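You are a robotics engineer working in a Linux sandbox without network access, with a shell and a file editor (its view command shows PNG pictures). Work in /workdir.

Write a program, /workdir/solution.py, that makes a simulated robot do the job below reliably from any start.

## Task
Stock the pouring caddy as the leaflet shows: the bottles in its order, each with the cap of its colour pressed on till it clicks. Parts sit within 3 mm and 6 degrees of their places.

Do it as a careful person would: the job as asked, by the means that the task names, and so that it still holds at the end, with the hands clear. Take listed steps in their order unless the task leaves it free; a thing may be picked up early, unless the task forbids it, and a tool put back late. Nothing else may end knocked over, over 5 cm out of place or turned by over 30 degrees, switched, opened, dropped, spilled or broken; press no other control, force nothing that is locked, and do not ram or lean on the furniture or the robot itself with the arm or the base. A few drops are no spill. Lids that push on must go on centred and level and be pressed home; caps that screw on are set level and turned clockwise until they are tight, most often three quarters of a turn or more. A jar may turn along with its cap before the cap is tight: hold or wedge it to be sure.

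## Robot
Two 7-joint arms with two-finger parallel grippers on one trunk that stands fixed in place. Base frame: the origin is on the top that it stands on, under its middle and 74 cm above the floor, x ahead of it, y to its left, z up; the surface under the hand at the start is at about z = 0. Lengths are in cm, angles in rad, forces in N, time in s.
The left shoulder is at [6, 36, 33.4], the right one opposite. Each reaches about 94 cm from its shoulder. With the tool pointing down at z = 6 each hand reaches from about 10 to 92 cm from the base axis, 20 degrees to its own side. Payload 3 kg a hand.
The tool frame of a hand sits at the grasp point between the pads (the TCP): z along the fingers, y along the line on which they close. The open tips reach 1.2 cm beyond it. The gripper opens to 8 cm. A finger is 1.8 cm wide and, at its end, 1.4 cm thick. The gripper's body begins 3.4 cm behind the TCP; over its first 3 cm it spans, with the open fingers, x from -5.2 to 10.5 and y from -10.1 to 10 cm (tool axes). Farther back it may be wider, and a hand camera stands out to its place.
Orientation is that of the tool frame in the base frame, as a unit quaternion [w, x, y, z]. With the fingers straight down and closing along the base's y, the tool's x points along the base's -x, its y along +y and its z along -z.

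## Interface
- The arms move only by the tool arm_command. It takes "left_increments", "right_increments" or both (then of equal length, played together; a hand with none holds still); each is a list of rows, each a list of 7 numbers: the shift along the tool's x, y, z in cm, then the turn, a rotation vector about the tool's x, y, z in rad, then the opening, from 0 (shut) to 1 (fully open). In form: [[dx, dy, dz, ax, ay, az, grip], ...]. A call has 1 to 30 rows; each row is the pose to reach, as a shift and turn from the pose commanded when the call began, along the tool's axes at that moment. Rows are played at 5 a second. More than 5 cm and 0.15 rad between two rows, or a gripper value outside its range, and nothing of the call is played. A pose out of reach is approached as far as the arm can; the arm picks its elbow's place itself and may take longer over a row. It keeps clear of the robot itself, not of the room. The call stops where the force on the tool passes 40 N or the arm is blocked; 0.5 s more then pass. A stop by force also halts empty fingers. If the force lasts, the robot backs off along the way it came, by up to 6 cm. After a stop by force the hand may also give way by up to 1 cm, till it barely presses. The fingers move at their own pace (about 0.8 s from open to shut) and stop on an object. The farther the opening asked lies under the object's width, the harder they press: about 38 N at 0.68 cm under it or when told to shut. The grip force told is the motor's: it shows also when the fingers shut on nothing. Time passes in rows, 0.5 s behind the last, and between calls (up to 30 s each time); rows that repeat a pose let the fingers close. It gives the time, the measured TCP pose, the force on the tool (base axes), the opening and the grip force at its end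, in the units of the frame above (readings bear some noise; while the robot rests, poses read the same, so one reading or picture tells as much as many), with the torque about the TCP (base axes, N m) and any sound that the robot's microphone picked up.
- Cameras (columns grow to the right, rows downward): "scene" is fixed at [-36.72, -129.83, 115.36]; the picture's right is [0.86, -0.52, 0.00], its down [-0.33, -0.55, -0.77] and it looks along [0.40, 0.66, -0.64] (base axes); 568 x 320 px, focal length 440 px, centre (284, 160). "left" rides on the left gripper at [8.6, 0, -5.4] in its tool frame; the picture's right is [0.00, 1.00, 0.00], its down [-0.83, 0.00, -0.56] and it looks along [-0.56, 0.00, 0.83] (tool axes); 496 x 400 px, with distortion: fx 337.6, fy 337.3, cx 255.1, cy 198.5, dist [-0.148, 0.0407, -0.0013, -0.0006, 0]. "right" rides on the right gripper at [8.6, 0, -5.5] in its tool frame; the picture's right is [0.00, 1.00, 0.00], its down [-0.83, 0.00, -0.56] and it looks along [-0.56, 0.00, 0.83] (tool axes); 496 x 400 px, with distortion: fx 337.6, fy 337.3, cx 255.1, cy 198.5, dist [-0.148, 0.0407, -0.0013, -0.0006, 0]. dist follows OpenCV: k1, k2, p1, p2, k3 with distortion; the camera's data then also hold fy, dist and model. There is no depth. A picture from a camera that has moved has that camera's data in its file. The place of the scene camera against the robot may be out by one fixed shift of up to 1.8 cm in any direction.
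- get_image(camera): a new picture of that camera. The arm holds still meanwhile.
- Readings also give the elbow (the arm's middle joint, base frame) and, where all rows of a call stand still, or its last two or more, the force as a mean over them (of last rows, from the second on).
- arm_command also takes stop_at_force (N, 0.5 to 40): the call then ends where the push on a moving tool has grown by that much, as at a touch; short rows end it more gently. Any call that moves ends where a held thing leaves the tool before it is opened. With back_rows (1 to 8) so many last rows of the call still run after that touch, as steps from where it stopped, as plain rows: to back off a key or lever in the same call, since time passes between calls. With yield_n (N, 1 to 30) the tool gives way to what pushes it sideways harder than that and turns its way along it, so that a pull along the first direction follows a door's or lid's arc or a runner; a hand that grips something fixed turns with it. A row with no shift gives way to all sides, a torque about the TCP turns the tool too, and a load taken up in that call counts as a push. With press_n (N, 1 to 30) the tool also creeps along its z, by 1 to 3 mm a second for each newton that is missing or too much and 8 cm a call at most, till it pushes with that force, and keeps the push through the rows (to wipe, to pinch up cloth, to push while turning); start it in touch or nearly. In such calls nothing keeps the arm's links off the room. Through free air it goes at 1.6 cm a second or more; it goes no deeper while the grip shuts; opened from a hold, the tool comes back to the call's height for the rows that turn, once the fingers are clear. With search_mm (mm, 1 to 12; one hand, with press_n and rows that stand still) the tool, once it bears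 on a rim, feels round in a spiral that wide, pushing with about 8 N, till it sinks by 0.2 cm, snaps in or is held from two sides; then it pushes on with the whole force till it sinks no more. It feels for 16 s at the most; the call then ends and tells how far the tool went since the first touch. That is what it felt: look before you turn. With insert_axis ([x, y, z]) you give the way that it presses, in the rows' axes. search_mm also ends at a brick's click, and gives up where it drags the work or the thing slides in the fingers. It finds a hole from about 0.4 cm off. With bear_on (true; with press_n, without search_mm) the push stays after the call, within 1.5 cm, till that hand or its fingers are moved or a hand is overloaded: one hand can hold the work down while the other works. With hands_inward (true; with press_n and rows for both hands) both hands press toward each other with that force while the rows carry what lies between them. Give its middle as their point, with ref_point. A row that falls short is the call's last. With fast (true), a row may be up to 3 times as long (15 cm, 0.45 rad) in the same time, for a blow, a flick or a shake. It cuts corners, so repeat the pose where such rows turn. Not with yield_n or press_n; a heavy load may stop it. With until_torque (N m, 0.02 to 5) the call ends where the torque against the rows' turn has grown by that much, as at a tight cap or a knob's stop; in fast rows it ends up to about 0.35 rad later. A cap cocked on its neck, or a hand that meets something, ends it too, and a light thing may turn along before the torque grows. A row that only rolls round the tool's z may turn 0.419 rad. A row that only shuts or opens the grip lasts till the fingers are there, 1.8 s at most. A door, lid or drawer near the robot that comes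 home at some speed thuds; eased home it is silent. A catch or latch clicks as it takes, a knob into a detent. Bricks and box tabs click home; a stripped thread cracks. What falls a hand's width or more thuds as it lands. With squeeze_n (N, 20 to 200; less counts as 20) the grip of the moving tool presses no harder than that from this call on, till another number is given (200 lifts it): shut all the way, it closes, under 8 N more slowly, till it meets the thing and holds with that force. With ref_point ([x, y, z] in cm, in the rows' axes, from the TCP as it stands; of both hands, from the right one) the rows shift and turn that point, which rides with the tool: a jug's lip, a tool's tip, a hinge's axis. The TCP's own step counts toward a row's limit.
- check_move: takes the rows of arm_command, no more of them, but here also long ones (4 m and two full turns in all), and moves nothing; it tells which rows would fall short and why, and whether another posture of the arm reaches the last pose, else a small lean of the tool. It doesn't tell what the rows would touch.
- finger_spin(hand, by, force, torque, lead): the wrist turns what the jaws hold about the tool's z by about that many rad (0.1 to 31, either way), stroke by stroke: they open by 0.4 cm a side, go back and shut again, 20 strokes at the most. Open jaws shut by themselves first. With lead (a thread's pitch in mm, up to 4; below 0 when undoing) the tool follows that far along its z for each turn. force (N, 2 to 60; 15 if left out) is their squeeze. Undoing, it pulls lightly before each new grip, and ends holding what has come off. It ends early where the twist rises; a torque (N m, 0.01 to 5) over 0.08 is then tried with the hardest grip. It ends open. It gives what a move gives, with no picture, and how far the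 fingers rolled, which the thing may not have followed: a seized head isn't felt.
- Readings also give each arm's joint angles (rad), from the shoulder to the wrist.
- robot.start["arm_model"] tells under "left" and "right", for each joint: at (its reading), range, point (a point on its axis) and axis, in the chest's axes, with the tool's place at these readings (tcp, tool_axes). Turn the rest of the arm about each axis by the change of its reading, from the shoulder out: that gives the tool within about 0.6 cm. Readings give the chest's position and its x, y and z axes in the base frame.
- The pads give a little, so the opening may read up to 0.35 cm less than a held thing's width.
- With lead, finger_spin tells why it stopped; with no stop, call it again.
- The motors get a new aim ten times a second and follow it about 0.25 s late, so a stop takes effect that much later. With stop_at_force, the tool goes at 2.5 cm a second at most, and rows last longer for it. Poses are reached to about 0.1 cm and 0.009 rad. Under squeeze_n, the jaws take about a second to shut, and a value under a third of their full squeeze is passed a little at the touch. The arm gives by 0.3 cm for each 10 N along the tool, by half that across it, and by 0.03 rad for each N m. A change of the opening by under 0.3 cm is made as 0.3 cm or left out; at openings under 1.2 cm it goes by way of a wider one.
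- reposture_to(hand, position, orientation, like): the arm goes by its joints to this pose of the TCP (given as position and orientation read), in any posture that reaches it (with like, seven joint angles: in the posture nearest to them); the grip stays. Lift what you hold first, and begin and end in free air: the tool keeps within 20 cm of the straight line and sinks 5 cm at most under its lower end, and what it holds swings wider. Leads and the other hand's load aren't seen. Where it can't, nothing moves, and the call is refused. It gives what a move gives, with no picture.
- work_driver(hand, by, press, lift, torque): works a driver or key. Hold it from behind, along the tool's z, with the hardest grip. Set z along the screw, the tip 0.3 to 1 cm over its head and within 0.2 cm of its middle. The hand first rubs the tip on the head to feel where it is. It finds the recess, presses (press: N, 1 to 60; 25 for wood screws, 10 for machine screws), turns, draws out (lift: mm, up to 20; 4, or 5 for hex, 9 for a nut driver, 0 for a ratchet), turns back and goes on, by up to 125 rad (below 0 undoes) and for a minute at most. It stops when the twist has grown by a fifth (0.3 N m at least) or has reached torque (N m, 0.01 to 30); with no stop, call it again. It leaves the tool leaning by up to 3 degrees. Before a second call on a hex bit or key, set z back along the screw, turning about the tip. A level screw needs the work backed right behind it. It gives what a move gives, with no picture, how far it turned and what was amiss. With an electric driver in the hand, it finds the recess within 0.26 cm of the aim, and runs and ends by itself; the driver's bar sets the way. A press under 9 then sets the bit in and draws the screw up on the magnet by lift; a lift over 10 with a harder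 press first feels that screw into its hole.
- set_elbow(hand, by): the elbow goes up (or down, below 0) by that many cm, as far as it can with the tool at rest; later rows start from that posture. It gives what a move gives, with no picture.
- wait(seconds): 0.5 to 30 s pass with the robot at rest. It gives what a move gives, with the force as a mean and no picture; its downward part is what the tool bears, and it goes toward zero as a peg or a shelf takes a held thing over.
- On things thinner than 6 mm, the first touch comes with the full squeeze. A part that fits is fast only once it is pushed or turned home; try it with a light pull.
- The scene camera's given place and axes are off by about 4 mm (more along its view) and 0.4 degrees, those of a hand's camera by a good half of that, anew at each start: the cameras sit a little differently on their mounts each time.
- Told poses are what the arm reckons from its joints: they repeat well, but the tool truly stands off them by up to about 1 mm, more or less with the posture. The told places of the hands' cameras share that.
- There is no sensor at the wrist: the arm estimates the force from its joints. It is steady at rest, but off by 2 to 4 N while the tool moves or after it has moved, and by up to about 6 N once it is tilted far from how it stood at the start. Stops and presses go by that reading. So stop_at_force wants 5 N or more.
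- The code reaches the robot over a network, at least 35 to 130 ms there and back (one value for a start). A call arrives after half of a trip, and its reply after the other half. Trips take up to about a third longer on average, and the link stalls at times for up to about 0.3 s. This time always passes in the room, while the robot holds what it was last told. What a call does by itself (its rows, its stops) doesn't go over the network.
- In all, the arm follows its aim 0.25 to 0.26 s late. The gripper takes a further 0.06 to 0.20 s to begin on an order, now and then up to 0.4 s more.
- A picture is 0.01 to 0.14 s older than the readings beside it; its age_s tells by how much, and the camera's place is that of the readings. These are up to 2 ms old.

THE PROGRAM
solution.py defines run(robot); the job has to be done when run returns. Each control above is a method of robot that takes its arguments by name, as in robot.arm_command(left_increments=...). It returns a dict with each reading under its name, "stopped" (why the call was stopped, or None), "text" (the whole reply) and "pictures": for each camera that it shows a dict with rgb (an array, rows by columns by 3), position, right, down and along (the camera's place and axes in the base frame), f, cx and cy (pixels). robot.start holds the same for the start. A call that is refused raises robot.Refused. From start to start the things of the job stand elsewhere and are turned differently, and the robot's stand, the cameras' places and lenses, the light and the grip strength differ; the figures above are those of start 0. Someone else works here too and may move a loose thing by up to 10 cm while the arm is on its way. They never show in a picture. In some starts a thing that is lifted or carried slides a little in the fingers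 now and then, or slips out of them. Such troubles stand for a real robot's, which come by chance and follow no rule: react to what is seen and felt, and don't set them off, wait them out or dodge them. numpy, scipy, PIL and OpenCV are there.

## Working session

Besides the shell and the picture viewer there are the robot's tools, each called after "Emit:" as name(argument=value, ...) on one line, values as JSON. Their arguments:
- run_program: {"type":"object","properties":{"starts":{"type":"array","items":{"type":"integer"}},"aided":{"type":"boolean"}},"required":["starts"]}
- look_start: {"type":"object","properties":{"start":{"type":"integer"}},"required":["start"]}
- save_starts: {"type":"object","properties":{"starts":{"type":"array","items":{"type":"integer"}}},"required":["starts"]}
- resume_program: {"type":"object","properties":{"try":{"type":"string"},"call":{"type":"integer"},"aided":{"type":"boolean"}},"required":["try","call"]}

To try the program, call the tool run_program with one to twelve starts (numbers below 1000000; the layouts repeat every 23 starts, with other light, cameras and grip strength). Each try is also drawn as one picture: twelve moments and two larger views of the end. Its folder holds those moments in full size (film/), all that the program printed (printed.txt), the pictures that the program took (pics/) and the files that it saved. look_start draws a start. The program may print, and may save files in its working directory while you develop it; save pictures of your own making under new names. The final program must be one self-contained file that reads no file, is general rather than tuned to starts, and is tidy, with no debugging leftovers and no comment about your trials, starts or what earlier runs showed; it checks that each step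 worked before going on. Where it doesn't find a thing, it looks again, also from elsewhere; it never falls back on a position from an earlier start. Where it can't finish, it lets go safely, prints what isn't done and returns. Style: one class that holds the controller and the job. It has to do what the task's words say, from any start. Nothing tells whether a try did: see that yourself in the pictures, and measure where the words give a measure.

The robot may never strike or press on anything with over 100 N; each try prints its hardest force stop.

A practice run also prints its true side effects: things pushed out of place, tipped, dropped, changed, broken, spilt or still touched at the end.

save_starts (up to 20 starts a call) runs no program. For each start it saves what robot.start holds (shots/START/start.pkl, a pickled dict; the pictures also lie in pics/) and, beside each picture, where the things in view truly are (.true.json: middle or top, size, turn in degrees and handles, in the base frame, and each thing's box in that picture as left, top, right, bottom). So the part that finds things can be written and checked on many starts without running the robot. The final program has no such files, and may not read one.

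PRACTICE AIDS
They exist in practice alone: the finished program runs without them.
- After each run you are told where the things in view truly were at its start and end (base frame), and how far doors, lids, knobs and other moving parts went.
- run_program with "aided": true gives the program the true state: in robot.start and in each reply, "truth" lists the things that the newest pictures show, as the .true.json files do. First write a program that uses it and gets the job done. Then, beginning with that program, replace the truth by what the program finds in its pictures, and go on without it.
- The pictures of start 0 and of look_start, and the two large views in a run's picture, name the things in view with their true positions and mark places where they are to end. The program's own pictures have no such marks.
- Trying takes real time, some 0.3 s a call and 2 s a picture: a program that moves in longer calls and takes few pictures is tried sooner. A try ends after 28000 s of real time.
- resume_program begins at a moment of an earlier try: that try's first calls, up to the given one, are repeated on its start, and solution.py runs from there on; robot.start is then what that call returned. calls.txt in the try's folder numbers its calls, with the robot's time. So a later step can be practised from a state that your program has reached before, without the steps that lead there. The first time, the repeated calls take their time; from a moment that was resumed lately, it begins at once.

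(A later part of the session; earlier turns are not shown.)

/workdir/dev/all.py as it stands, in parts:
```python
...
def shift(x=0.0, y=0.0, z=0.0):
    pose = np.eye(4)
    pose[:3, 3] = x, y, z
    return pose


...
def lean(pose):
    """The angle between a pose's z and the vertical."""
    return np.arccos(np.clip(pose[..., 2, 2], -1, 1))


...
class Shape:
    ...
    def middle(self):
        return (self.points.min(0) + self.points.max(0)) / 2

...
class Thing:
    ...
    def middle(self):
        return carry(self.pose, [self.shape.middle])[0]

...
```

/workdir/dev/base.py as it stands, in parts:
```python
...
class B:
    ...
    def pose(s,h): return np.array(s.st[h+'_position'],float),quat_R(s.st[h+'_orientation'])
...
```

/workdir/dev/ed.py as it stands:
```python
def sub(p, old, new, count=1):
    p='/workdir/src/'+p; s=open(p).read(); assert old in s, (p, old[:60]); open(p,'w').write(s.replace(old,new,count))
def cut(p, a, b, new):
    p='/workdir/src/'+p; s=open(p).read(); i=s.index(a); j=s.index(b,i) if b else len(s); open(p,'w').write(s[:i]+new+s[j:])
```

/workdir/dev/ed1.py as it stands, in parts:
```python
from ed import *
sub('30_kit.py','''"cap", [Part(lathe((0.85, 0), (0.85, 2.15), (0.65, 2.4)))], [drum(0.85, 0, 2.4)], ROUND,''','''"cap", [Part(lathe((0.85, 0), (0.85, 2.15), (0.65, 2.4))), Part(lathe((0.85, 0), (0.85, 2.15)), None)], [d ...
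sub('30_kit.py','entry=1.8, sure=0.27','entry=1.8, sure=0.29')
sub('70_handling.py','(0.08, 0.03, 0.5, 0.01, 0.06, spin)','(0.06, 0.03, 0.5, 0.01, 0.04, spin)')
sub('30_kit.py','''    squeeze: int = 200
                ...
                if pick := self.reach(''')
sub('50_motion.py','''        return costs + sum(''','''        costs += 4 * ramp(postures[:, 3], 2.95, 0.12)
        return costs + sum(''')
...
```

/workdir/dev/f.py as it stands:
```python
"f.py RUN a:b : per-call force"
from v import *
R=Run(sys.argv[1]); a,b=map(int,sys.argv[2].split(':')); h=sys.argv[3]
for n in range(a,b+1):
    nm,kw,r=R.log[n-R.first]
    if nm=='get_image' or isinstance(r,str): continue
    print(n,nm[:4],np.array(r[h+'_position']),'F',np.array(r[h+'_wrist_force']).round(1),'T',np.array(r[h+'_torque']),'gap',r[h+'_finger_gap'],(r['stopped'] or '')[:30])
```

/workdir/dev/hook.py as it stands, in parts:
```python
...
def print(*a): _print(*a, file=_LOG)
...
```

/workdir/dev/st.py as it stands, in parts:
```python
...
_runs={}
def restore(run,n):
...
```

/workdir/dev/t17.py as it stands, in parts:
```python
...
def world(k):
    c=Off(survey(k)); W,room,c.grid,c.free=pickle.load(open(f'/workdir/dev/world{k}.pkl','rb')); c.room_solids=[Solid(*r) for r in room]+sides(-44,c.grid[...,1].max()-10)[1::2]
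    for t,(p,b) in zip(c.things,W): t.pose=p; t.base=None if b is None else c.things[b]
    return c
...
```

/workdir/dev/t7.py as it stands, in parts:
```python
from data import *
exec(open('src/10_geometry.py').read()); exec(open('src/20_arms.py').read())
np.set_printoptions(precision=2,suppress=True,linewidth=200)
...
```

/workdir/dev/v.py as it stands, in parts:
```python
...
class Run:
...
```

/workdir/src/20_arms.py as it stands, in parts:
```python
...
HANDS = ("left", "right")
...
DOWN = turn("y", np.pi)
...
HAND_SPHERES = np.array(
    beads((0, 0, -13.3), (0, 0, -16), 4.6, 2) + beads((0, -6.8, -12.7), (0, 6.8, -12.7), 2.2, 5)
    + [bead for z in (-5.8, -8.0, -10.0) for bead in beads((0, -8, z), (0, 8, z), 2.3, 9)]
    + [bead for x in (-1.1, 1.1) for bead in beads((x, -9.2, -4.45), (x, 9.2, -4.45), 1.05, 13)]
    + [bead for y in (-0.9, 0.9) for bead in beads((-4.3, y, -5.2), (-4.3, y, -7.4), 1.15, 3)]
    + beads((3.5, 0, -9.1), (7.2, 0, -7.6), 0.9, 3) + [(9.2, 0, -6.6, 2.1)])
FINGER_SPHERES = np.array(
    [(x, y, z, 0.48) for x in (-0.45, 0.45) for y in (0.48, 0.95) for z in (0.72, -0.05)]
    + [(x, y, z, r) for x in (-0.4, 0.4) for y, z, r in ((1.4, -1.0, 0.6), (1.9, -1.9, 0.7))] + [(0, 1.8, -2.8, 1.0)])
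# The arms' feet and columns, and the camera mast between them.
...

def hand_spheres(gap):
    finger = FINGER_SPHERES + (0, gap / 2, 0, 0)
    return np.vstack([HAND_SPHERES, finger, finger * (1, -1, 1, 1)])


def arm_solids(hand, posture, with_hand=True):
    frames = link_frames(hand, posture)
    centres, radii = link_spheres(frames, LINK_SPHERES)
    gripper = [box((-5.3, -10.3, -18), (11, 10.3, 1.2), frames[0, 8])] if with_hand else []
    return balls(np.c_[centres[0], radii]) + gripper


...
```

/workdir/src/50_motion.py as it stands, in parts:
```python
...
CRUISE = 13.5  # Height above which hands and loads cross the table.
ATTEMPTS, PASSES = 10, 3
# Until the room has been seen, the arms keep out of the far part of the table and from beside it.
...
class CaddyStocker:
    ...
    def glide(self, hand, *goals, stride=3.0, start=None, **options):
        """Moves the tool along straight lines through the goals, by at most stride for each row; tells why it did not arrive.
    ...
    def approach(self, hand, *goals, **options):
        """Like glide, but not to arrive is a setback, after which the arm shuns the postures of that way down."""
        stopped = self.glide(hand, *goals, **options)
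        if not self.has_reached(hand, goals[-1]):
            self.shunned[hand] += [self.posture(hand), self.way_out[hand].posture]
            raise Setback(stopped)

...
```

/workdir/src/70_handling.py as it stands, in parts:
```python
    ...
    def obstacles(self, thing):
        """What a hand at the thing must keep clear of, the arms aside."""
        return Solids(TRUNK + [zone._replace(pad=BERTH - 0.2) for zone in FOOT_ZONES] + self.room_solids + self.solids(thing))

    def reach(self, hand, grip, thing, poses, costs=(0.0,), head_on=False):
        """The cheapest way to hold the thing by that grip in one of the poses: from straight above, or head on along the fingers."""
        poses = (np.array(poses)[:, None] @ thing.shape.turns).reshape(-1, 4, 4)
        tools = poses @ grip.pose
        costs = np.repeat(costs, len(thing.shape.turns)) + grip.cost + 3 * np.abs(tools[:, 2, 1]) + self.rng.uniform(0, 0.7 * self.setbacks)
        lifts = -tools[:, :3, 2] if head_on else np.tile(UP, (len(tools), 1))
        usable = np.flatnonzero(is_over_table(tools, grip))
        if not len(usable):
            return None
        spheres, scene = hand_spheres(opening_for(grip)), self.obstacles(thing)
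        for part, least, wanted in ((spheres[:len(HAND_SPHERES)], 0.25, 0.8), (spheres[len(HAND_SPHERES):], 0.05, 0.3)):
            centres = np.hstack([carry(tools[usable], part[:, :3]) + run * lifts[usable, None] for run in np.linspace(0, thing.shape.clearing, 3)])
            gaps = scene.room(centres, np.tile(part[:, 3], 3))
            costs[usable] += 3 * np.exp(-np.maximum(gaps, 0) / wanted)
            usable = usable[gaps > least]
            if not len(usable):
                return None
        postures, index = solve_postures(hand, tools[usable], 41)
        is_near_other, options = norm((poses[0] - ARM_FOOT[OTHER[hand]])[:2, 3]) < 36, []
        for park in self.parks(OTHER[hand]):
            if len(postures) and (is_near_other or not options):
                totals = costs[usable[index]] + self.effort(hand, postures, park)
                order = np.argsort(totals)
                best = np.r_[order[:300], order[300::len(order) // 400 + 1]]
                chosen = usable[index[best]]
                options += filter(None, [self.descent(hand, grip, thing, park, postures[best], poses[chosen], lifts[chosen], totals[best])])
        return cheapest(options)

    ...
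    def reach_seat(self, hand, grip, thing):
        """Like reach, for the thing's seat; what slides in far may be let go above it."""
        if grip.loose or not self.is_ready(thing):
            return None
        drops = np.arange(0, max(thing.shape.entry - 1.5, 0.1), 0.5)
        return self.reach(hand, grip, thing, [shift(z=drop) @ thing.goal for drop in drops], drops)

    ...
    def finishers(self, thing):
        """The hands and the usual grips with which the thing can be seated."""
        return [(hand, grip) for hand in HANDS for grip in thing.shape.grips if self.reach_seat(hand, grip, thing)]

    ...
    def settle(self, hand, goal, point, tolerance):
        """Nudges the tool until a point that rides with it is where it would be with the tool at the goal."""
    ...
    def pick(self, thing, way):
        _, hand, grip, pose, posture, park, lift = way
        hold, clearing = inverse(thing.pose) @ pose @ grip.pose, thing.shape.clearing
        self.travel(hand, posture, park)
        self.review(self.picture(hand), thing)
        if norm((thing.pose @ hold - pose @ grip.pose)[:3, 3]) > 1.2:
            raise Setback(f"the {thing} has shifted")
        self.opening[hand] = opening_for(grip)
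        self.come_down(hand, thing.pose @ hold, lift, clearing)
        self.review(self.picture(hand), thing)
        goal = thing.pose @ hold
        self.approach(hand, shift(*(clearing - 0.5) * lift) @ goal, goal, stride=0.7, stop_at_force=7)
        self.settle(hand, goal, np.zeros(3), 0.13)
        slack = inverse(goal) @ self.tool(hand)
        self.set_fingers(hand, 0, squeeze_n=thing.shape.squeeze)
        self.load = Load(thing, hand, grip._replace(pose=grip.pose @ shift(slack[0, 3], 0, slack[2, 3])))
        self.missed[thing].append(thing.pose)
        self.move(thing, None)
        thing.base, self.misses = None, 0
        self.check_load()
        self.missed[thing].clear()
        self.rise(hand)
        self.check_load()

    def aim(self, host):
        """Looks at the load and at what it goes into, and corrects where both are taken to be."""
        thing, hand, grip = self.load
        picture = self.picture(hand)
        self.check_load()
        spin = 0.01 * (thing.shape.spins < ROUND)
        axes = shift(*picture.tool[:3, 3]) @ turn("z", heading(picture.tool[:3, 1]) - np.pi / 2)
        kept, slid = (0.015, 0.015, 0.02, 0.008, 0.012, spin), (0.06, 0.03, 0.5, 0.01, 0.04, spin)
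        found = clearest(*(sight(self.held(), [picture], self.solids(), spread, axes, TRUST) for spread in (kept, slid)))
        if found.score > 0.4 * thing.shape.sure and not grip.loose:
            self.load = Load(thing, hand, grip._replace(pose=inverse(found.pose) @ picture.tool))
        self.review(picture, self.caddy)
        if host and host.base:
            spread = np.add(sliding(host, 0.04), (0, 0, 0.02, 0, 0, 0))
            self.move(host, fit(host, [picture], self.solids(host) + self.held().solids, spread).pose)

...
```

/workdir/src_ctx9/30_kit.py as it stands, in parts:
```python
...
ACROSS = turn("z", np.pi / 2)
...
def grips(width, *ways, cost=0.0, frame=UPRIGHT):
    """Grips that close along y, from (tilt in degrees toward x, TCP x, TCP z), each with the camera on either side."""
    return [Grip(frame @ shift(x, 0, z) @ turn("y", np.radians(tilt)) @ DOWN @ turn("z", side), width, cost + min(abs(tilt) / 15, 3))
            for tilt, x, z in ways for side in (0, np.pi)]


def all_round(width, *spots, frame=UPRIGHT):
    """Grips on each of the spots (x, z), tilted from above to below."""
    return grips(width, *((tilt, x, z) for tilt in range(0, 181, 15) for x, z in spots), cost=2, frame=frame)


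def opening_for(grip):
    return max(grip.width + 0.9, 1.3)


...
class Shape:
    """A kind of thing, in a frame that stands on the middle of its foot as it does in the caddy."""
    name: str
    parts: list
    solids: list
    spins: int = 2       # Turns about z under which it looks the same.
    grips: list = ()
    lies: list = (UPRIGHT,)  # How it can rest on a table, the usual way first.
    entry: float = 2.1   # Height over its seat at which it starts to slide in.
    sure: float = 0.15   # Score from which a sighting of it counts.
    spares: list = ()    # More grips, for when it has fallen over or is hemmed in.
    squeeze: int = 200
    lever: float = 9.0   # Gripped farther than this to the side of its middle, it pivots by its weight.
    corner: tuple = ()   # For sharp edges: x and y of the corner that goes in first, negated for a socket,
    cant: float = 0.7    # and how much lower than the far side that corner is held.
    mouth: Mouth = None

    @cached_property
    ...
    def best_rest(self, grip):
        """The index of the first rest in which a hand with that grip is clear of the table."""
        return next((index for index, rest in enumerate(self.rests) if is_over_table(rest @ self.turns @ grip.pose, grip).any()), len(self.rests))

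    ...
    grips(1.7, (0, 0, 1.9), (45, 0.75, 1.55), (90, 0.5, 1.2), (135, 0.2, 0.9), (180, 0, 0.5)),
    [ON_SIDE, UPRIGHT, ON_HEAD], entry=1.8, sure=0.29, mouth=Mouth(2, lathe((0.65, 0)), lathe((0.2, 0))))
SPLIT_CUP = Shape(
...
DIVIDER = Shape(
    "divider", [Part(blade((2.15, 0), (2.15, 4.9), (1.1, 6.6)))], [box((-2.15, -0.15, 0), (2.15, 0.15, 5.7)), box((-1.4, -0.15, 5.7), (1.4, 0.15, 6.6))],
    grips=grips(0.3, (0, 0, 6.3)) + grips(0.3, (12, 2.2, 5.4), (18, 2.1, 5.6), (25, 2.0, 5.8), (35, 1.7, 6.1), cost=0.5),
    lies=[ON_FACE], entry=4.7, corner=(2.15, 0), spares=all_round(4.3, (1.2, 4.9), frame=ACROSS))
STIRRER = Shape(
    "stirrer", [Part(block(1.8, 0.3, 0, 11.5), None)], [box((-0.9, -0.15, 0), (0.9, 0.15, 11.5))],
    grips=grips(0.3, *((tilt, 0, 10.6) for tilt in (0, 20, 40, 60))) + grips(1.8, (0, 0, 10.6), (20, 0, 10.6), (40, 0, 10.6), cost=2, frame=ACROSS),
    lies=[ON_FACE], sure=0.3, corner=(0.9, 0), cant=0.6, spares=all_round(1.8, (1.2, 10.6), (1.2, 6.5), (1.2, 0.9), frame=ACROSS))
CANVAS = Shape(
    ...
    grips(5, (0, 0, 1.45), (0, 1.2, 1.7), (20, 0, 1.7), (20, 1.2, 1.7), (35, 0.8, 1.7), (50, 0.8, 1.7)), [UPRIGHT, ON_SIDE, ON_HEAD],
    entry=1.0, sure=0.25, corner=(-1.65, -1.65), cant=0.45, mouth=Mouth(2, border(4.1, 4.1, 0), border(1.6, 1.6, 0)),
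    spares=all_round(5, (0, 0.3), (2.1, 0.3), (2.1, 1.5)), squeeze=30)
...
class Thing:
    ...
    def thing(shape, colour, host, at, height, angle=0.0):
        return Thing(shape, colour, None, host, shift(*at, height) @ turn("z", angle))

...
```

```bash
cd /workdir/dev && export OMP_NUM_THREADS=1 OPENBLAS_NUM_THREADS=1 && python3 f.py 018_start4 719:724 left; python3 f.py 018_start4 751:755 left; python3 - <<'EOF'
from v import *
R=Run('018_start4')
for n in (720,721,722,752,753,754): 
    print(n,[l[:200] for l in R.log[n][2]['text'].split('\n') if not l.startswith(('left_','right_','clock','chest','stops so'))][:2], R.log[n][2]['left_finger_force'])
EOF
python3 v.py 018_start4 719,751 2 1.3 draw
```

```text
720 arm_ [36.81 50.04  1.47] F [-1.1  1.4  2.3] T [-0.15 -0.17  0.05] gap 5.21 stopped in row 9 (left hand): 
721 arm_ [36.8  50.04  1.46] F [-1.   1.3  2.3] T [-0.14 -0.16  0.03] gap 4.18 
722 arm_ [36.79 50.41  3.13] F [-1.1 -0.6  2.8] T [-0.01 -0.27 -0.16] gap 0.49 stopped in row 2 (left hand): 
723 arm_ [36.72 51.49 15.26] F [ 0.1 -0.1  1.4] T [ 0.05 -0.01 -0.16] gap 0.0 
724 arm_ [36.73 51.49 15.25] F [ 0.1 -0.1  1.4] T [ 0.05 -0.01 -0.16] gap 1.29 
752 arm_ [36.79 49.91  1.43] F [-1.5  0.2  2.8] T [-0.11 -0.12 -0.09] gap 5.17 stopped in row 9 (left hand): 
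753 arm_ [36.79 49.91  1.43] F [-1.7  0.3  2.4] T [-0.09 -0.14 -0.09] gap 4.18 
754 arm_ [36.8  50.34  3.09] F [-0.3  0.2  1.6] T [ 0.09 -0.11 -0.18] gap 1.06 stopped in row 2 (left hand): 
755 arm_ [36.69 51.39 15.24] F [-1.1  0.1  3.1] T [-0.03 -0.11 -0.02] gap 0.0 
720 ["left joints allow a turn about the tool's z of: [2.269, -5.061]", 'stopped in row 9 (left hand): the force on the tool passed its limit at 40 N (the readings are from after the stop); the commanded pose is now the measured one'] 0.1
721 ["left joints allow a turn about the tool's z of: [2.269, -5.061]"] 31.0
722 ["left joints allow a turn about the tool's z of: [2.269, -4.887]", 'stopped in row 2 (left hand): the held thing left the tool; the commanded pose is now the measured one'] 0.0
752 ["left joints allow a turn about the tool's z of: [2.443, -4.887]", "stopped in row 9 (left hand): the force on the tool changed by as much as was asked; the commanded pose now lies on the row's line, as far along as the tool got"] 0.1
753 ["left joints allow a turn about the tool's z of: [2.443, -4.887]"] 30.8
754 ["left joints allow a turn about the tool's z of: [2.269, -4.712]", 'stopped in row 2 (left hand): the held thing left the tool; the commanded pose is now the measured one'] 0.0
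```

View /workdir/pics/m.png

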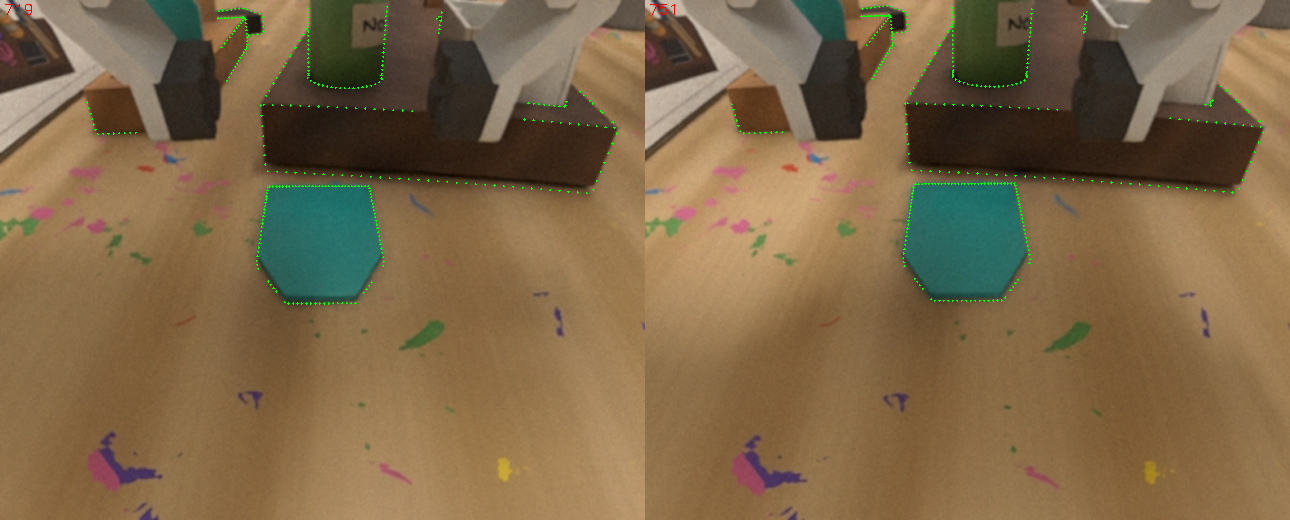

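```bash
cd /workdir/dev && export OMP_NUM_THREADS=1 OPENBLAS_NUM_THREADS=1 && cat > /tmp/e.py <<'EOF'
from ed import *
sub('20_arms.py','''    + [(x, y, z, r) for x in (-0.4, 0.4)''','''    + [(x, 0.7, 1.1, 0.1) for x in (-0.8, 0.8)]
    + [(x, y, z, r) for x in (-0.4, 0.4)''')
sub('30_kit.py','''def opening_for(''','''def edge_grips(width, *heights):
    """Grips across a plate at those heights, so shallow that the fingertips' lowest corners stay clear of what it lies on."""
    ways = [(tilt, 1.2 * np.sin(a) + 0.9 * abs(np.cos(a)) - 0.09, z + 1.2 * np.cos(a) - 0.9 * np.sin(a) * np.sign(90 - tilt))
            for tilt in (10, 25, 40, 45, 52, 60, 90, 120, 135) for a in [np.radians(tilt)] for z in heights]
    return grips(width, *ways, cost=2, frame=ACROSS)


def opening_for(''')
sub('30_kit.py','spares=all_round(4.3, (1.2, 4.9), frame=ACROSS)','spares=edge_grips(4.3, 4.3)')
sub('30_kit.py','spares=all_round(1.8, (1.2, 10.6), (1.2, 6.5), (1.2, 0.9), frame=ACROSS)','spares=edge_grips(1.8, 10.5, 6.5, 1.0)')
sub('70_handling.py','''        self.approach(hand, shift(*(clearing - 0.5) * lift) @ goal, goal, stride=0.7, stop_at_force=7)
        self.settle(hand, goal, np.zeros(3), 0.13)
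''','''        is_shallow = thing.shape in (DIVIDER, STIRRER) and grip.width > 1 and not thing.base
        above = shift(z=0.25 * is_shallow) @ goal
        self.approach(hand, shift(*(clearing - 0.5) * lift) @ above, above, stride=0.7, stop_at_force=7)
        self.settle(hand, above, np.zeros(3), 0.13)
        if is_shallow:
            self.glide(hand, shift(z=-0.25) @ goal, stride=0.06, stop_at_force=5)
''')
sub('70_handling.py','''        kept, slid = (0.015, 0.015, 0.02, 0.008, 0.012, spin), (0.06, 0.03, 0.5, 0.01, 0.04, spin)
''','''        kept, slid, swung = (0.015, 0.015, 0.02, 0.008, 0.012, spin), (0.06, 0.03, 0.5, 0.01, 0.04, spin), (0.1, 0.02, 0.1, 0.008, 0.12, spin)
''')
sub('70_handling.py','for spread in (kept, slid))','for spread in (kept, slid, swung))')
EOF
PYTHONPATH=. python3 /tmp/e.py; python3 - <<'EOF'
from st import *
for n in (698,):
    c=restore('018_start4',n); t=c.stock[14] if c.stock[13] in c.done else c.stock[13]; print(c.stock.index(t))
    R=Run('018_start4'); t.pose=R.world(716).stock[c.stock.index(t)].pose
    for t in c.stock[13:15]:
      for g in t.shape.spare_grips:
        s=[c.reach_seat(h,g,t) for h in HANDS]
        if t.shape.best_rest(g)==0: print(round(np.degrees(lean(g.pose@DOWN))),[x and (round(x.cost),round((x.pose-t.goal)[2,3],1)) for x in s],end='; ')
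      print()
    t=c.stock[18]
    for g in t.shape.spare_grips:
        s=[c.reach_seat(h,g,t) for h in HANDS]
        if t.shape.best_rest(g)==0 and any(s): print(round(np.degrees(lean(g.pose@DOWN))),g.pose[2,3].round(),[x and round(x.cost) for x in s],end='; ')
EOF
```

```text
13
40 [None, (11, np.float64(3.0))]; 45 [None, None]; 52 [None, None]; 60 [None, None]; 60 [None, None]; 90 [None, None]; 90 [None, None]; 120 [None, None]; 120 [None, None]; 135 [None, None]; 
40 [(13, np.float64(0.0)), None]; 45 [(11, np.float64(0.0)), None]; 52 [(10, np.float64(0.0)), None]; 60 [(9, np.float64(0.0)), None]; 60 [(10, np.float64(2.5)), None]; 90 [None, None]; 90 [None, None]; 120 [None, None]; 120 [None, None]; 135 [None, None]; 
40 11.0 [7, 6]; 45 11.0 [7, 7]; 45 7.0 [13, None]; 52 11.0 [8, 7]; 52 7.0 [13, None]; 60 10.0 [9, 8]; 60 10.0 [9, 8]; 60 6.0 [14, None]; 
```

```bash
cd /workdir/dev && export OMP_NUM_THREADS=1 OPENBLAS_NUM_THREADS=1 && cat > /tmp/e.py <<'EOF'
from ed import *
cut('70_handling.py','''        spheres, scene = hand_spheres(opening_for(grip)), self.obstacles(thing)
        for part''','''            centres = np.hstack''','''        fingers, scene = np.vstack([finger_spheres(opening_for(grip)), finger_spheres(grip.width)]), self.obstacles(thing)
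        for part, least, wanted in ((HAND_SPHERES, 0.25, 0.8), (fingers, 0.05, 0.3)):
''')
cut('20_arms.py','def hand_spheres(','def arm_solids','''def finger_spheres(gap):
    finger = FINGER_SPHERES + (0, gap / 2, 0, 0)
    return np.vstack([finger, finger * (1, -1, 1, 1)])


def hand_spheres(gap):
    return np.vstack([HAND_SPHERES, finger_spheres(gap)])


''')
sub('70_handling.py','max(thing.shape.entry - 1.5, 0.1), 0.5)','max(thing.shape.entry - 1.1, 0.1) if thing.shape is DIVIDER else 0.6 if thing.shape.entry > 2 else 0.1, 0.5)')
EOF
PYTHONPATH=. python3 /tmp/e.py; cat > t71.py <<'EOF'
"seats for edge grips in all layouts"
from st import *
import st
seen=set()
runs=[d.split('/')[-1] for d in sorted(glob.glob('/workdir/runs/01[478]_*'))]; runs=list({r.split('_')[1]:r for r in runs}.values())
def stocked(run,i):
    R=st._runs.get(run) or st._runs.setdefault(run,Run(run)); c=restore(run,min(R.states))
    for t in c.stock[:i]: c.done.add(t); t.base=t.host; t.pose=t.goal
    return c
if __name__=='__main__':
  for run in runs[int(sys.argv[1])::2]:
    out=[]
    for i in (13,14,18,19):
        c=stocked(run,i); t=c.stock[i]; t.pose=None
        ok=[(round(np.degrees(lean(g.pose@DOWN))),h[0],round(x.cost)) for g in t.shape.spare_grips if t.shape.best_rest(g)==0 and g.pose[2,3]>t.shape.middle[2] for h in HANDS for x in [c.reach_seat(h,g,t)] if x]
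        out.append(f'{len(ok)}:'+(''.join(map(str,min(ok,key=lambda o:o[2]))) if ok else '-')+f'/{len(c.finishers(t))}')
    print(run,c.caddy.middle[:2].round(),out)
EOF
python3 t71.py 0 > /tmp/a.txt & python3 t71.py 1; wait; cat /tmp/a.txt
```

```text
017_start1 [31. -0.] ['4:40l12/20', '10:40r10/20', '16:40r6/28', '14:40l7/27']
018_start11 [31. -6.] ['4:40l11/20', '10:60r9/20', '10:40l7/23', '4:40l7/21']
018_start3 [31. 37.] ['3:40l12/10', '5:40l9/9', '11:40l6/26', '4:40l7/22']
017_start5 [19.  9.] ['4:40l11/20', '1:40l10/20', '20:40l6/22', '20:40l6/23']
018_start7 [29. 14.] ['2:40l11/20', '0:-/17', '11:40l6/28', '4:40l7/26']
018_start9 [26. 50.] ['2:40l12/10', '5:60l9/10', '7:40l7/8', '4:40r7/4']
017_start18 [30.  5.] ['4:40l12/20', '8:40r11/19', '16:40l7/28', '11:40l7/27']
018_start14 [ 31. -18.] ['4:40l11/20', '10:60r9/20', '7:40l7/21', '4:40l7/15']
018_start22 [31. 47.] ['2:40l12/10', '5:60l9/10', '8:40l7/23', '4:40r7/20']
018_start0 [ 31. -14.] ['4:40l11/20', '10:60r9/20', '10:40l7/23', '4:40l7/16']
018_start10 [29. 12.] ['3:40l11/20', '1:40l19/18', '11:40l6/28', '4:40l7/26']
018_start2 [31. 48.] ['2:40l12/10', '5:60l9/10', '8:40l7/22', '4:40r7/14']
018_start4 [30. 26.] ['3:40r12/20', '5:60l9/13', '14:40l7/28', '12:40r7/26']
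017_start6 [31. 17.] ['2:40r11/20', '1:40l20/18', '10:40l6/28', '4:40l7/28']
018_start8 [22.  9.] ['3:40l11/20', '3:40r11/18', '10:40l6/26', '4:40l7/12']
017_start15 [ 31. -10.] ['4:40l11/20', '10:60r9/20', '10:40l7/22', '4:40l7/20']
017_start20 [31.  7.] ['4:40r11/20', '7:40r11/19', '16:40l7/28', '5:40l7/26']
018_start19 [30. 17.] ['3:40r11/20', '0:-/18', '10:40l6/28', '4:40l7/28']
```

```bash
cd /workdir/dev && cat > /tmp/e.py <<'EOF'
from ed import *
sub('70_handling.py','np.arange(0, max(thing.shape.entry - 1.1, 0.1) if thing.shape is DIVIDER else 0.6 if thing.shape.entry > 2 else 0.1, 0.5)','np.arange(0, thing.shape.drop + 0.1, 0.5)')
sub('30_kit.py','''    sure: float = 0.15 ''','''    drop: float = 0.5    # Height over its seat at which it may be let go.
    sure: float = 0.15 ''')
sub('30_kit.py','entry=1.8, sure','entry=1.8, drop=0, sure')
sub('30_kit.py','entry=1.0, sure','entry=1.0, drop=0, sure')
sub('30_kit.py','entry=4.7, corner','entry=4.7, drop=3.5, corner')
sub('50_motion.py','ATTEMPTS, PASSES = 10, 3','ATTEMPTS, PASSES = 12, 3')
EOF
PYTHONPATH=. python3 /tmp/e.py; cd ..; python3 dev/build.py dev resume=018_start4:698 only=13,14; cat dev/e4.py
```

```text
resume_program call = 694
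2139 lines

_rise, _pick = _Dev.rise, _Dev.pick
_dropped, _rng = set(), None
def _slip(self, hand, way):
    g = self.load.grip.width; self.opening[hand] = g + 0.7
    self.play(hand, [np.r_[self.tool(hand)[:3, :3].T @ way * k, 0, 0, 0] for k in (1, 2, 3, 3)]); self.set_fingers(hand, 0); self.say("SLIP at", self.held().middle)
def _rise2(self, hand):
    global _rng
    _rng = _rng or np.random.default_rng(int(abs(self.caddy.middle[1]) * 1000))
    if self.load and self.load.thing not in _dropped and hand in self.way_out:
        _dropped.add(self.load.thing)
        if _rng.uniform() < _SHARE[self.load.thing.shape.name]:
            (lift, level, start), tool = self.way_out[hand], self.tool(hand)
            a, b = shift(*max(level - tool[2, 3], 0) * lift / lift[2]) @ tool, shift(*start - tool[:3, 3]) @ tool
            way = (b - a)[:3, 3]; self.glide(hand, a, shift(*way * _rng.uniform(0.3, 0.65)) @ a, stride=1.2)
            _slip(self, hand, unit(way) * 0.8)
    _rise(self, hand)
_Dev.rise = _rise2
_SHARE = {"bottle": 0.5, "cap": 0.35, "split cup": 1, "divider": 0.6, "stirrer": 0.6, "canvas": 1, "strainer": 1, "measuring cup": 1}
```

Emit:
resume_program(try="018_start4", call=694, aided=true)

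```text
start 4: the program ran to its end; ended at 1366 s after 181 calls; force stops 0; side effects: none; picture: runs/020_start4/film.png
truly, at the start (base frame, cm): pouring caddy middle [30.5, 26.1, 2.1], turned -95.0 degrees; red paint bottle middle [44.8, 60.7, 4.9], turned 131.0 degrees; orange paint bottle middle [45.7, 69.5, 4.9], turned 157.0 degrees; yellow paint bottle middle [24.5, 50.6, 4.9], turned -39.0 degrees; green paint bottle middle [34.6, 48.8, 4.9], turned -92.0 degrees; blue paint bottle middle [16.7, 50.4, 4.9], turned 155.0 degrees; purple paint bottle middle [11.1, 60.2, 4.9], turned -132.0 degrees; split cup middle [38.0, -9.6, 2.5], turned -107.0 degrees; cup divider middle [46.9, 37.0, 3.8], turned -89.0 degrees; paint stirrer middle [47.0, 27.2, 6.3], turned 1.0 degrees; cup divider middle [46.9, 32.0, 3.8], turned -89.0 degrees; paint stirrer middle [47.1, 22.2, 6.3], turned 1.0 degrees; measuring cup middle [25.7, 1.9, 2.4], turned 10.0 degrees; flower strainer middle [61.0, 0.5, 2.7], turned 81.0 degrees; small black canvas middle [46.8, 13.8, 0.9], turned -148.0 degrees; red spout cap middle [20.7, -7.0, 0.9], turned -128.0 degrees
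truly, at the end (base frame, cm): pouring caddy middle [30.5, 26.2, 2.1], turned -95.0 degrees; red paint bottle middle [35.4, 33.9, 6.0], turned 78.0 degrees; orange paint bottle middle [33.9, 17.7, 6.0], turned 32.0 degrees; yellow paint bottle middle [34.9, 28.5, 6.0], turned -128.0 degrees; green paint bottle middle [35.8, 39.3, 6.0], turned -112.0 degrees; blue paint bottle middle [33.5, 12.3, 6.0], turned 60.0 degrees; purple paint bottle middle [34.4, 23.2, 6.0], turned 173.0 degrees; split cup middle [28.1, 38.1, 3.6], turned -95.0 degrees; cup divider middle [28.0, 36.8, 4.8], turned -95.0 degrees; paint stirrer middle [47.0, 27.2, 6.3], turned 1.0 degrees; cup divider middle [28.2, 39.4, 4.8], turned -95.0 degrees; paint stirrer middle [47.1, 22.2, 6.3], turned 1.0 degrees; measuring cup middle [25.7, 1.9, 2.4], turned 10.0 degrees; flower strainer middle [61.0, 0.5, 2.7], turned 81.0 degrees; small black canvas middle [46.8, 13.8, 0.9], turned -148.0 degrees; red spout cap middle [35.4, 33.9, 10.3], turned -72.0 degrees
not done: ['black canvas', 'pink strainer', 'sky measuring cup', 'birch stirrer', 'birch stirrer']
END calls 875 t=1366 real=1144 cpu=73
```

```bash
cd /workdir && cut -c1-210 runs/020_start4/log.txt | grep -v "resight\|TEXT" | head -70
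```

```text
== [694] t=1037 real=803 teal divider
  [708] locate teal divider [0.01 0.57] [41.26 47.49  2.18] lean 90 level False base None teal divider err [-0.04  0.09 -0.02] tilt 90 cpu 6
  [723] locate pink strainer [0.   0.04] False  cpu 8
  [743] locate pink strainer [0.   0.08] False  cpu 6
  [745] REFUSED reposture_to it found no way there; nothing moved
  [759] locate pink strainer [0.   0.01] False  cpu 9
  [768] locate pink strainer [0.   0.02] False  cpu 7
  [786] locate pink strainer [0.   0.38] [61.01  0.58  2.65] lean 0 level True base None pink strainer err [ 0.01  0.08 -0.05] tilt 0 cpu 7
  [786] pick teal divider [41.26 47.49  2.18] left lean 65 w0.3 cost 3.7 q[-0.13  0.56 -0.7   2.09  0.82  1.8   0.17] cpu 0.1
  [796] settle x0 miss [-0.01  0.06  0.05] rot [-0.26  0.12  0.37] teal divider err [ 0.02  0.1  -0.11] tilt 90
  [798] put seat [28.07 36.96  2.9 ] cost 7.1 q[-1.92  1.35  1.84  2.78 -0.93  1.77 -2.34]
  [805] aim [0.8  0.83 0.81] gap 0.23 dgrip [-0. -0.  0.] [ 0.25 -0.01  0.27] dhost [ 0.01 -0.04  0.01] teal divider err [-0.23  0.07  0.48] tilt 6 white split cup err [0.08 0.01 0.01] tilt 0
  [808] aim [0.78 0.79 0.77] gap 0.23 dgrip [-0.  0. -0.] [ 0.07 -0.03  0.16] dhost [-0.03 -0.    0.03] teal divider err [-0.17  0.02  0.56] tilt 6 white split cup err [0.05 0.01 0.03] tilt 0
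  [810] settle x0 miss [-0.02  0.01 -0.03] rot [ 0.12 -0.04  0.54] 
  [811] edge at [-0.3  -0.01 -0.1 ] [-0.2  9.4 -0.5] lag [-0.05 -0.02 -0.02] F [-0.55 -0.65  2.4 ]
  [812] edge at [ 0.01 -0.01 -0.06] [-0.1 10.  -0.6] lag [-0.23 -0.02  0.02] F [-5.8  -0.31  3.3 ]
  [813] edge at [ 0.01 -0.04 -0.84] [-0.2  0.3 -0.4] lag [-0.   -0.05  0.03] F [-1.58 -0.34  3.6 ]
  [814] release at [-0.11  0.03  1.42] F [-3.  -0.4  3.5]
  [819] seated teal divider True [0.63 0.31 0.1 ] [-0.01 -0.01  0.01  0.27 -0.09 -0.29] teal divider err [-0.02  0.1  -0.1 ] tilt 0
== [819] t=1276 real=1047 teal divider
  [819] pick teal divider [46.97 31.93  3.8 ] left lean 18 w0.3 cost 4.7 q[ 0.09  0.04 -0.01  2.37  0.03  1.05  0.07] cpu 0.3
  [831] settle x1 miss [ 0.03 -0.02 -0.06] rot [-0.11  0.19 -0.28] teal divider err [ 0.02 -0.03 -0.  ] tilt 0
  [833] put seat [28.28 39.5   4.4 ] cost 8.2 q[ 1.11 -1.52 -1.29  2.83 -1.07  1.84  0.77]
  [838] aim [0.71 0.75 0.75] gap 0.23 dgrip [-0.   -0.01 -0.  ] [-0.05 -0.76  0.05] dhost [-0.   -0.08  0.02] teal divider err [ 0.06  0.01 -0.  ] tilt 0 white split cup err [-0.03  0.02  0.02] tilt 0
  [841] aim [0.72 0.75 0.76] gap 0.23 dgrip [-0. -0. -0.] [-0.02 -0.38 -0.01] dhost [-0.01 -0.    0.  ] teal divider err [ 0.03 -0.02 -0.09] tilt 1 white split cup err [-0.04  0.02  0.03] tilt 0
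  [847] settle x4 miss [ 0.06  0.01 -0.05] rot [-0.09  0.17 -0.27] 
  [848] edge at [-0.24 -0.07 -0.06] [0.2 9.5 0.2] lag [ 0.08 -0.04 -0.01] F [0.39 0.13 2.6 ]
  [849] edge at [ 0.2  -0.06 -0.1 ] [0.2 9.5 0.2] lag [ 0.02 -0.04 -0.05] F [-1.52  0.18  1.6 ]
  [850] edge at [ 0.01 -0.03 -0.88] [-0.1  0.1 -0.1] lag [ 0.07 -0.01 -0.02] F [ 0.12 -0.29  3.5 ]
  [851] release at [ 0.   -0.08  2.87] F [-0.4  0.5  2.1]
  [856] seated teal divider True [0.62 0.56 0.37] [ 0.04 -0.1   0.   -0.29  0.15 -0.79] teal divider err [-0.04  0.07 -0.1 ] tilt 0
== [856] inspect
  [871] seated green bottle True [0.25 0.24 0.23] [-0.05 -0.01  0.03  0.21 -0.57  0.  ] 
  [871] seated red bottle True [0.28 0.22 0.14] [-0.04  0.04  0.03  0.18 -0.36  0.  ] 
  [871] seated yellow bottle True [0.34 0.28 0.27] [ 0.06 -0.09  0.02 -0.88 -0.38  0.  ] 
  [871] seated purple bottle True [0.41 0.39 0.28] [ 0.05  0.01  0.04  0.79 -0.72  0.  ] 
  [871] seated orange bottle True [0.25 0.23 0.17] [ 0.05 -0.06  0.02  0.46 -0.29  0.  ] 
  [871] seated blue bottle True [0.34 0.34 0.19] [ 0.04 -0.06  0.04  0.2   0.12  0.  ] 
  [871] seated white split cup True [0.46 0.46 0.2 ] [-0.1   0.07  0.04  1.14  1.3  -0.17] 
  [871] seated teal divider True [0.5  0.19 0.08] [ 0.09  0.03  0.   -0.09 -0.44 -0.04] 
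  [871] seated teal divider True [0.59 0.11 0.04] [ 0.04  0.05 -0.01  0.11 -0.69 -0.12] 
Not done: the black canvas is not in its place.
Not done: the pink strainer is not in its place.
Not done: the sky measuring cup is not in its place.
Not done: the birch stirrer is not in its place.
Not done: the birch stirrer is not in its place.
```

```bash
cd /workdir && for r in 9 8; do awk '/^== .*birch stirrer/{f=1} /inspect/{f=0} f' runs/018_start$r/log.txt | grep -v "resight\|TEXT\|release\|^==\|STOP\|settle" | sed 's/birch stirrer//g; s/pouring caddy//; s/  */ /g; s/ q\[.*//; s/dhost.*\] *err\(.*\) brown.*/err\1/' | cut -c1-150 | head -44; echo; done
```

```text
 [803] pick [39.98 45.59 6.25] left lean 40 w1.8 cost 6.9
 [815] put seat [25.06 34.26 1.1 ] cost 6.3
 [819] aim [0.71 0.71] gap 1.79 dgrip [-0.01 -0. -0.02] [ 0.02 -0.02 -0.05] err [-0.06 0.04 0.09] tilt 1
 [822] aim [0.68 0.68] gap 1.79 dgrip [-0. -0. -0.01] [ 0. 0.03 -0.02] err [-0.03 -0.01 0.04] tilt 1
 [828] edge at [-0.22 -0.02 -0.09] [ 0.3 18.9 0.1] lag [ 0.01 -0.06 0.01] F [-0.37 0.62 1. ]
 [829] edge at [ 0.14 -0.03 -0.02] [ 0.3 19.4 0. ] lag [-0.13 -0.07 0.08] F [-2.23 1.7 1.6 ]
 [830] edge at [ 0.06 -0.04 -0.84] [-0. -0.4 0.2] lag [ 0.04 -0.08 0. ] F [ 2.47 1.39 -0.3 ]
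 [836] seated True [0.34 0.25 0. ] [-0.06 -0.09 -0.01 -1.71 1.26 -0.12] err [ 0.09 0.06 -0.05] tilt 0
 [836] pick [39.77 40.6 6.25] right lean 20 w1.8 cost 5.0
 [853] put seat [21.49 34.2 1.1 ] cost 10.6
 [859] aim [0.6 0.65] gap 1.73 dgrip [0. 0. 0.] [-0.03 0.33 -0. ] err [ 0.01 -0.01 -0.06] tilt 1
 [862] aim [0.5 0.56] gap 1.73 dgrip [-0. 0. -0.] [-0.04 -0.13 0.01] err [ 0.02 -0.06 -0.11] tilt 1
 [869] edge at [-0.28 -0.02 0.04] [-0.2 19.2 0.4] lag [ 0. -0.01 0.18] F [0.74 0.87 2.2 ]
 [870] edge at [ 0.09 -0.02 0.04] [-0.3 19.5 0.4] lag [-0.13 -0.01 0.18] F [-1.32 -0.54 3. ]
 [871] edge at [ 0.11 0.08 -0.13] [-0.2 -0.3 0.1] lag [0.13 0.1 0.76] F [ 1.95 -1.19 0.5 ]
: the does not go in
 [872] put seat [21.6 34.15 1.1 ] cost 10.6
 [875] aim [0.6 0.65] gap 1.73 dgrip [ 0. -0. 0.] [ 0.1 0.11 -0.05] err [ 0.04 -0.02 -0.1 ] tilt 1
 [878] aim [0.51 0.59] gap 1.73 dgrip [-0. 0. 0.] [-0. -0.12 0.01] err [ 0.06 0.03 -0.06] tilt 1
 [884] edge at [-0.26 -0.07 0.07] [ 0.3 19.2 -0.1] lag [-0. -0.04 0.23] F [ 0.35 -1.41 4.3 ]
 [885] edge at [ 0.15 -0.03 0.03] [ 0.2 19.6 -0. ] lag [-0.09 0.01 0.19] F [-1.84 -1.03 3.7 ]
 [886] SHORT [-0.19 0.03 -0.75 -0. -0. 0. ] [ 0.64 1.11 0.98 1.32 -0.56 1.19 -1.63]
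 [886] edge at [ 0.1 0.01 -0.13] [ 0.1 -0.2 -0.1] lag [0.09 0.04 0.77] F [ 3.91 -2.45 12.1 ]
: the does not go in
 [887] SHORT [ 0.16 0.07 0.69 0.01 0. -0. ] [ 0.62 0.99 1.04 1.28 -0.48 1.32 -1.62]
 [887] put seat [21.51 34.17 1.1 ] cost 11.2
 [890] aim [0.6 0.64] gap 1.73 dgrip [-0. 0. -0.] [ 0.04 -0.07 -0. ] err [ 0.07 -0.03 -0.11] tilt 1
 [893] aim [0.51 0.54] gap 1.73 dgrip [-0. 0. 0.] [ 0. -0.11 0. ] err [ 0.02 -0.03 -0. ] tilt 1
: the does not go in
 [899] put seat [21.49 34.17 1.1 ] cost 10.3
 [902] aim [0.56 0.6 ] gap 1.73 dgrip [0. 0. 0.] [-0.88 0.93 0.33] err [ 0.04 -0.02 -0.05] tilt 3
 [905] aim [0.48 0.65] gap 1.73 dgrip [-0.07 -0.01 -0.15] [ 0.04 -0.78 0. ] err [-0.08 -0.01 0.08] tilt 2
 [909] edge at [-0.23 0.06 0.18] [ 0.1 18.9 0.3] lag [0.02 0.03 0.32] F [-1.72 -0.43 0.8 ]
 [915] edge at [-0.21 0.17 0.17] [-0.2 19.2 -0.1] lag [ 0.05 -0.01 0.3 ] F [ 0.27 -0.71 0.3 ]
 [918] edge at [-0.25 -0.01 0.18] [-0.2 19.3 -0.2] lag [0.03 0.07 0.22] F [ 0.12 -2.11 -0.4 ]
 [924] edge at [-0.27 0.22 0.18] [ 0.3 18.9 0. ] lag [0.03 0.05 0.28] F [ 0.46 -1.02 -1.1 ]
 [929] edge at [-0.23 -0.18 0.18] [-0.3 19.2 -0.1] lag [0.01 0.03 0.27] F [ 0.08 -0.6 -0.2 ]
: the does not go in
 [930] put seat [21.5 34.17 1.1 ] cost 12.1
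 [934] aim [0.62 0.62] gap 1.73 dgrip [ 0. -0. 0.] [ 0.22 1.54 -0.13] err [0.07 0.01 0.12] tilt 2
 [937] aim [0.57 0.63] gap 1.73 dgrip [-0.01 -0. -0.01] [ 0.01 -0.16 0.01] err [0.11 0.01 0.12] tilt 1
 [944] edge at [-0.23 0.03 0.18] [-0.1 19.3 -0.2] lag [-0.03 0.06 0.33] F [ 0.18 -0.51 -0.1 ]
 [947] edge at [-0.24 0.09 0.17] [-0.1 19.3 -0.2] lag [-0.01 -0.02 0.23] F [ 0.7 0.07 -0.9 ]
 [949] edge at [-0.24 -0.07 -0.07] [-0.1 18.8 0.3] lag [-0.01 0.05 0.07] F [-1.09 0.24 -0.5 ]

 [723] pick [48.52 3.46 6.25] left lean 0 w0.3 cost 1.7
 [737] put seat [14.9 -5.02 1.1 ] cost 1.3
 [742] aim [0.78 0.82] gap 0.30 dgrip [0. 0. 0.] [0.07 0.75 0.03] err [-0.06 0.02 -0.04] tilt 0
 [745] aim [0.83 0.81] gap 0.30 dgrip [ 0. -0. 0.] [-0.01 0.09 0.03] err [-0.08 -0.06 -0.1 ] tilt 0
 [749] edge at [ 0.24 0. -0.14] [ -0.1 -18.8 0.5] lag [-0.04 0.02 -0.02] F [0.52 1.85 2.1 ]
 [750] edge at [-0.22 -0. -0.12] [ 0. -18.8 0.6] lag [0. 0.01 0. ] F [1.52 1.29 2. ]
 [751] edge at [-0.1 0.06 -0.78] [0.3 0.5 0.2] lag [-0.12 0.07 0.1 ] F [-5.02 0.06 1.9 ]
 [757] seated True [0.8 0.68 0.6 ] [-0.04 -0.04 -0. -0.14 0.79 0.05] err [-0. 0.03 -0.05] tilt 0
 [757] pick [48.68 -1.53 6.25] left lean 0 w1.8 cost 3.2
 [766] put seat [11.58 -3.67 1.1 ] cost 3.5
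 [769] aim [0.77 0.78] gap 1.81 dgrip [-0.01 -0. -0.02] [-0.02 -0.13 -0.03] err [-0.06 0.04 -0.09] tilt 0
 [772] aim [0.66 0.66] gap 1.81 dgrip [-0. -0. -0.01] [-0.04 0.05 -0.01] err [-0.04 0.06 -0.07] tilt 1
 [778] edge at [-0.26 0.03 0.07] [-0.1 19.3 -0. ] lag [0.01 0.01 0.14] F [-0.99 -0.74 5.7 ]
 [779] edge at [0.14 0.02 0.08] [-0.1 19.7 -0. ] lag [-0.09 -0.01 0.15] F [-2.62 -2.82 4.7 ]
 [780] edge at [ 0.28 0.06 -0.06] [-0.7 11.1 -0.3] lag [0.3 0.04 0.76] F [-0.09 -0.04 1.5 ]
: the does not go in
 [781] put seat [11.7 -3.69 1.1 ] cost 3.8
 [786] aim [0.77 0.77] gap 1.81 dgrip [-0. -0.01 -0.01] [ 0.52 0.21 -0.07] err [-0.06 0.05 -0.1 ] tilt 1
 [789] aim [0.61 0.61] gap 1.81 dgrip [-0. 0. -0.] [-0.1 0.1 -0.01] err [ 0.05 0.02 -0.05] tilt 1
 [794] edge at [0.2 0.01 0.02] [ -0.1 -18.7 0. ] lag [-0.08 -0.01 0.12] F [2.09 1.74 1.5 ]
 [800] edge at [0.27 0.1 0.03] [ 0.3 -19. 0. ] lag [0.01 0.03 0.23] F [1.14 0.91 2.8 ]
 [803] edge at [0.28 0.12 0.02] [ -0.1 -19.4 0. ] lag [0.04 0.01 0.06] F [0.97 1.05 2.8 ]
 [804] edge at [-0.06 0.19 0.03] [ -0.3 -19.5 0.1] lag [0.2 0.07 0.07] F [2.49 1.04 4.4 ]
 [805] edge at [-0.1 0.1 -0.07] [-0.3 -8.1 0.4] lag [-0.11 -0.01 0.72] F [1.22 0.72 1.1 ]
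: the does not go in
 [806] put seat [11.76 -3.72 1.1 ] cost 4.4
 [809] aim [0.79 0.79] gap 1.81 dgrip [ 0. 0. -0.] [-0.45 -0.05 -0.02] err [-0.03 0.05 -0.12] tilt 1
 [812] aim [0.54 0.55] gap 1.81 dgrip [-0. -0. -0.] [-0.03 0.04 0. ] err [-0.02 0.1 -0.09] tilt 1
 [823] seated True [0.58 0.59 0.52] [-0.02 0.01 0.01 0.33 0.11 0.04] err [ 0.08 -0.01 -0.05] tilt 0
```

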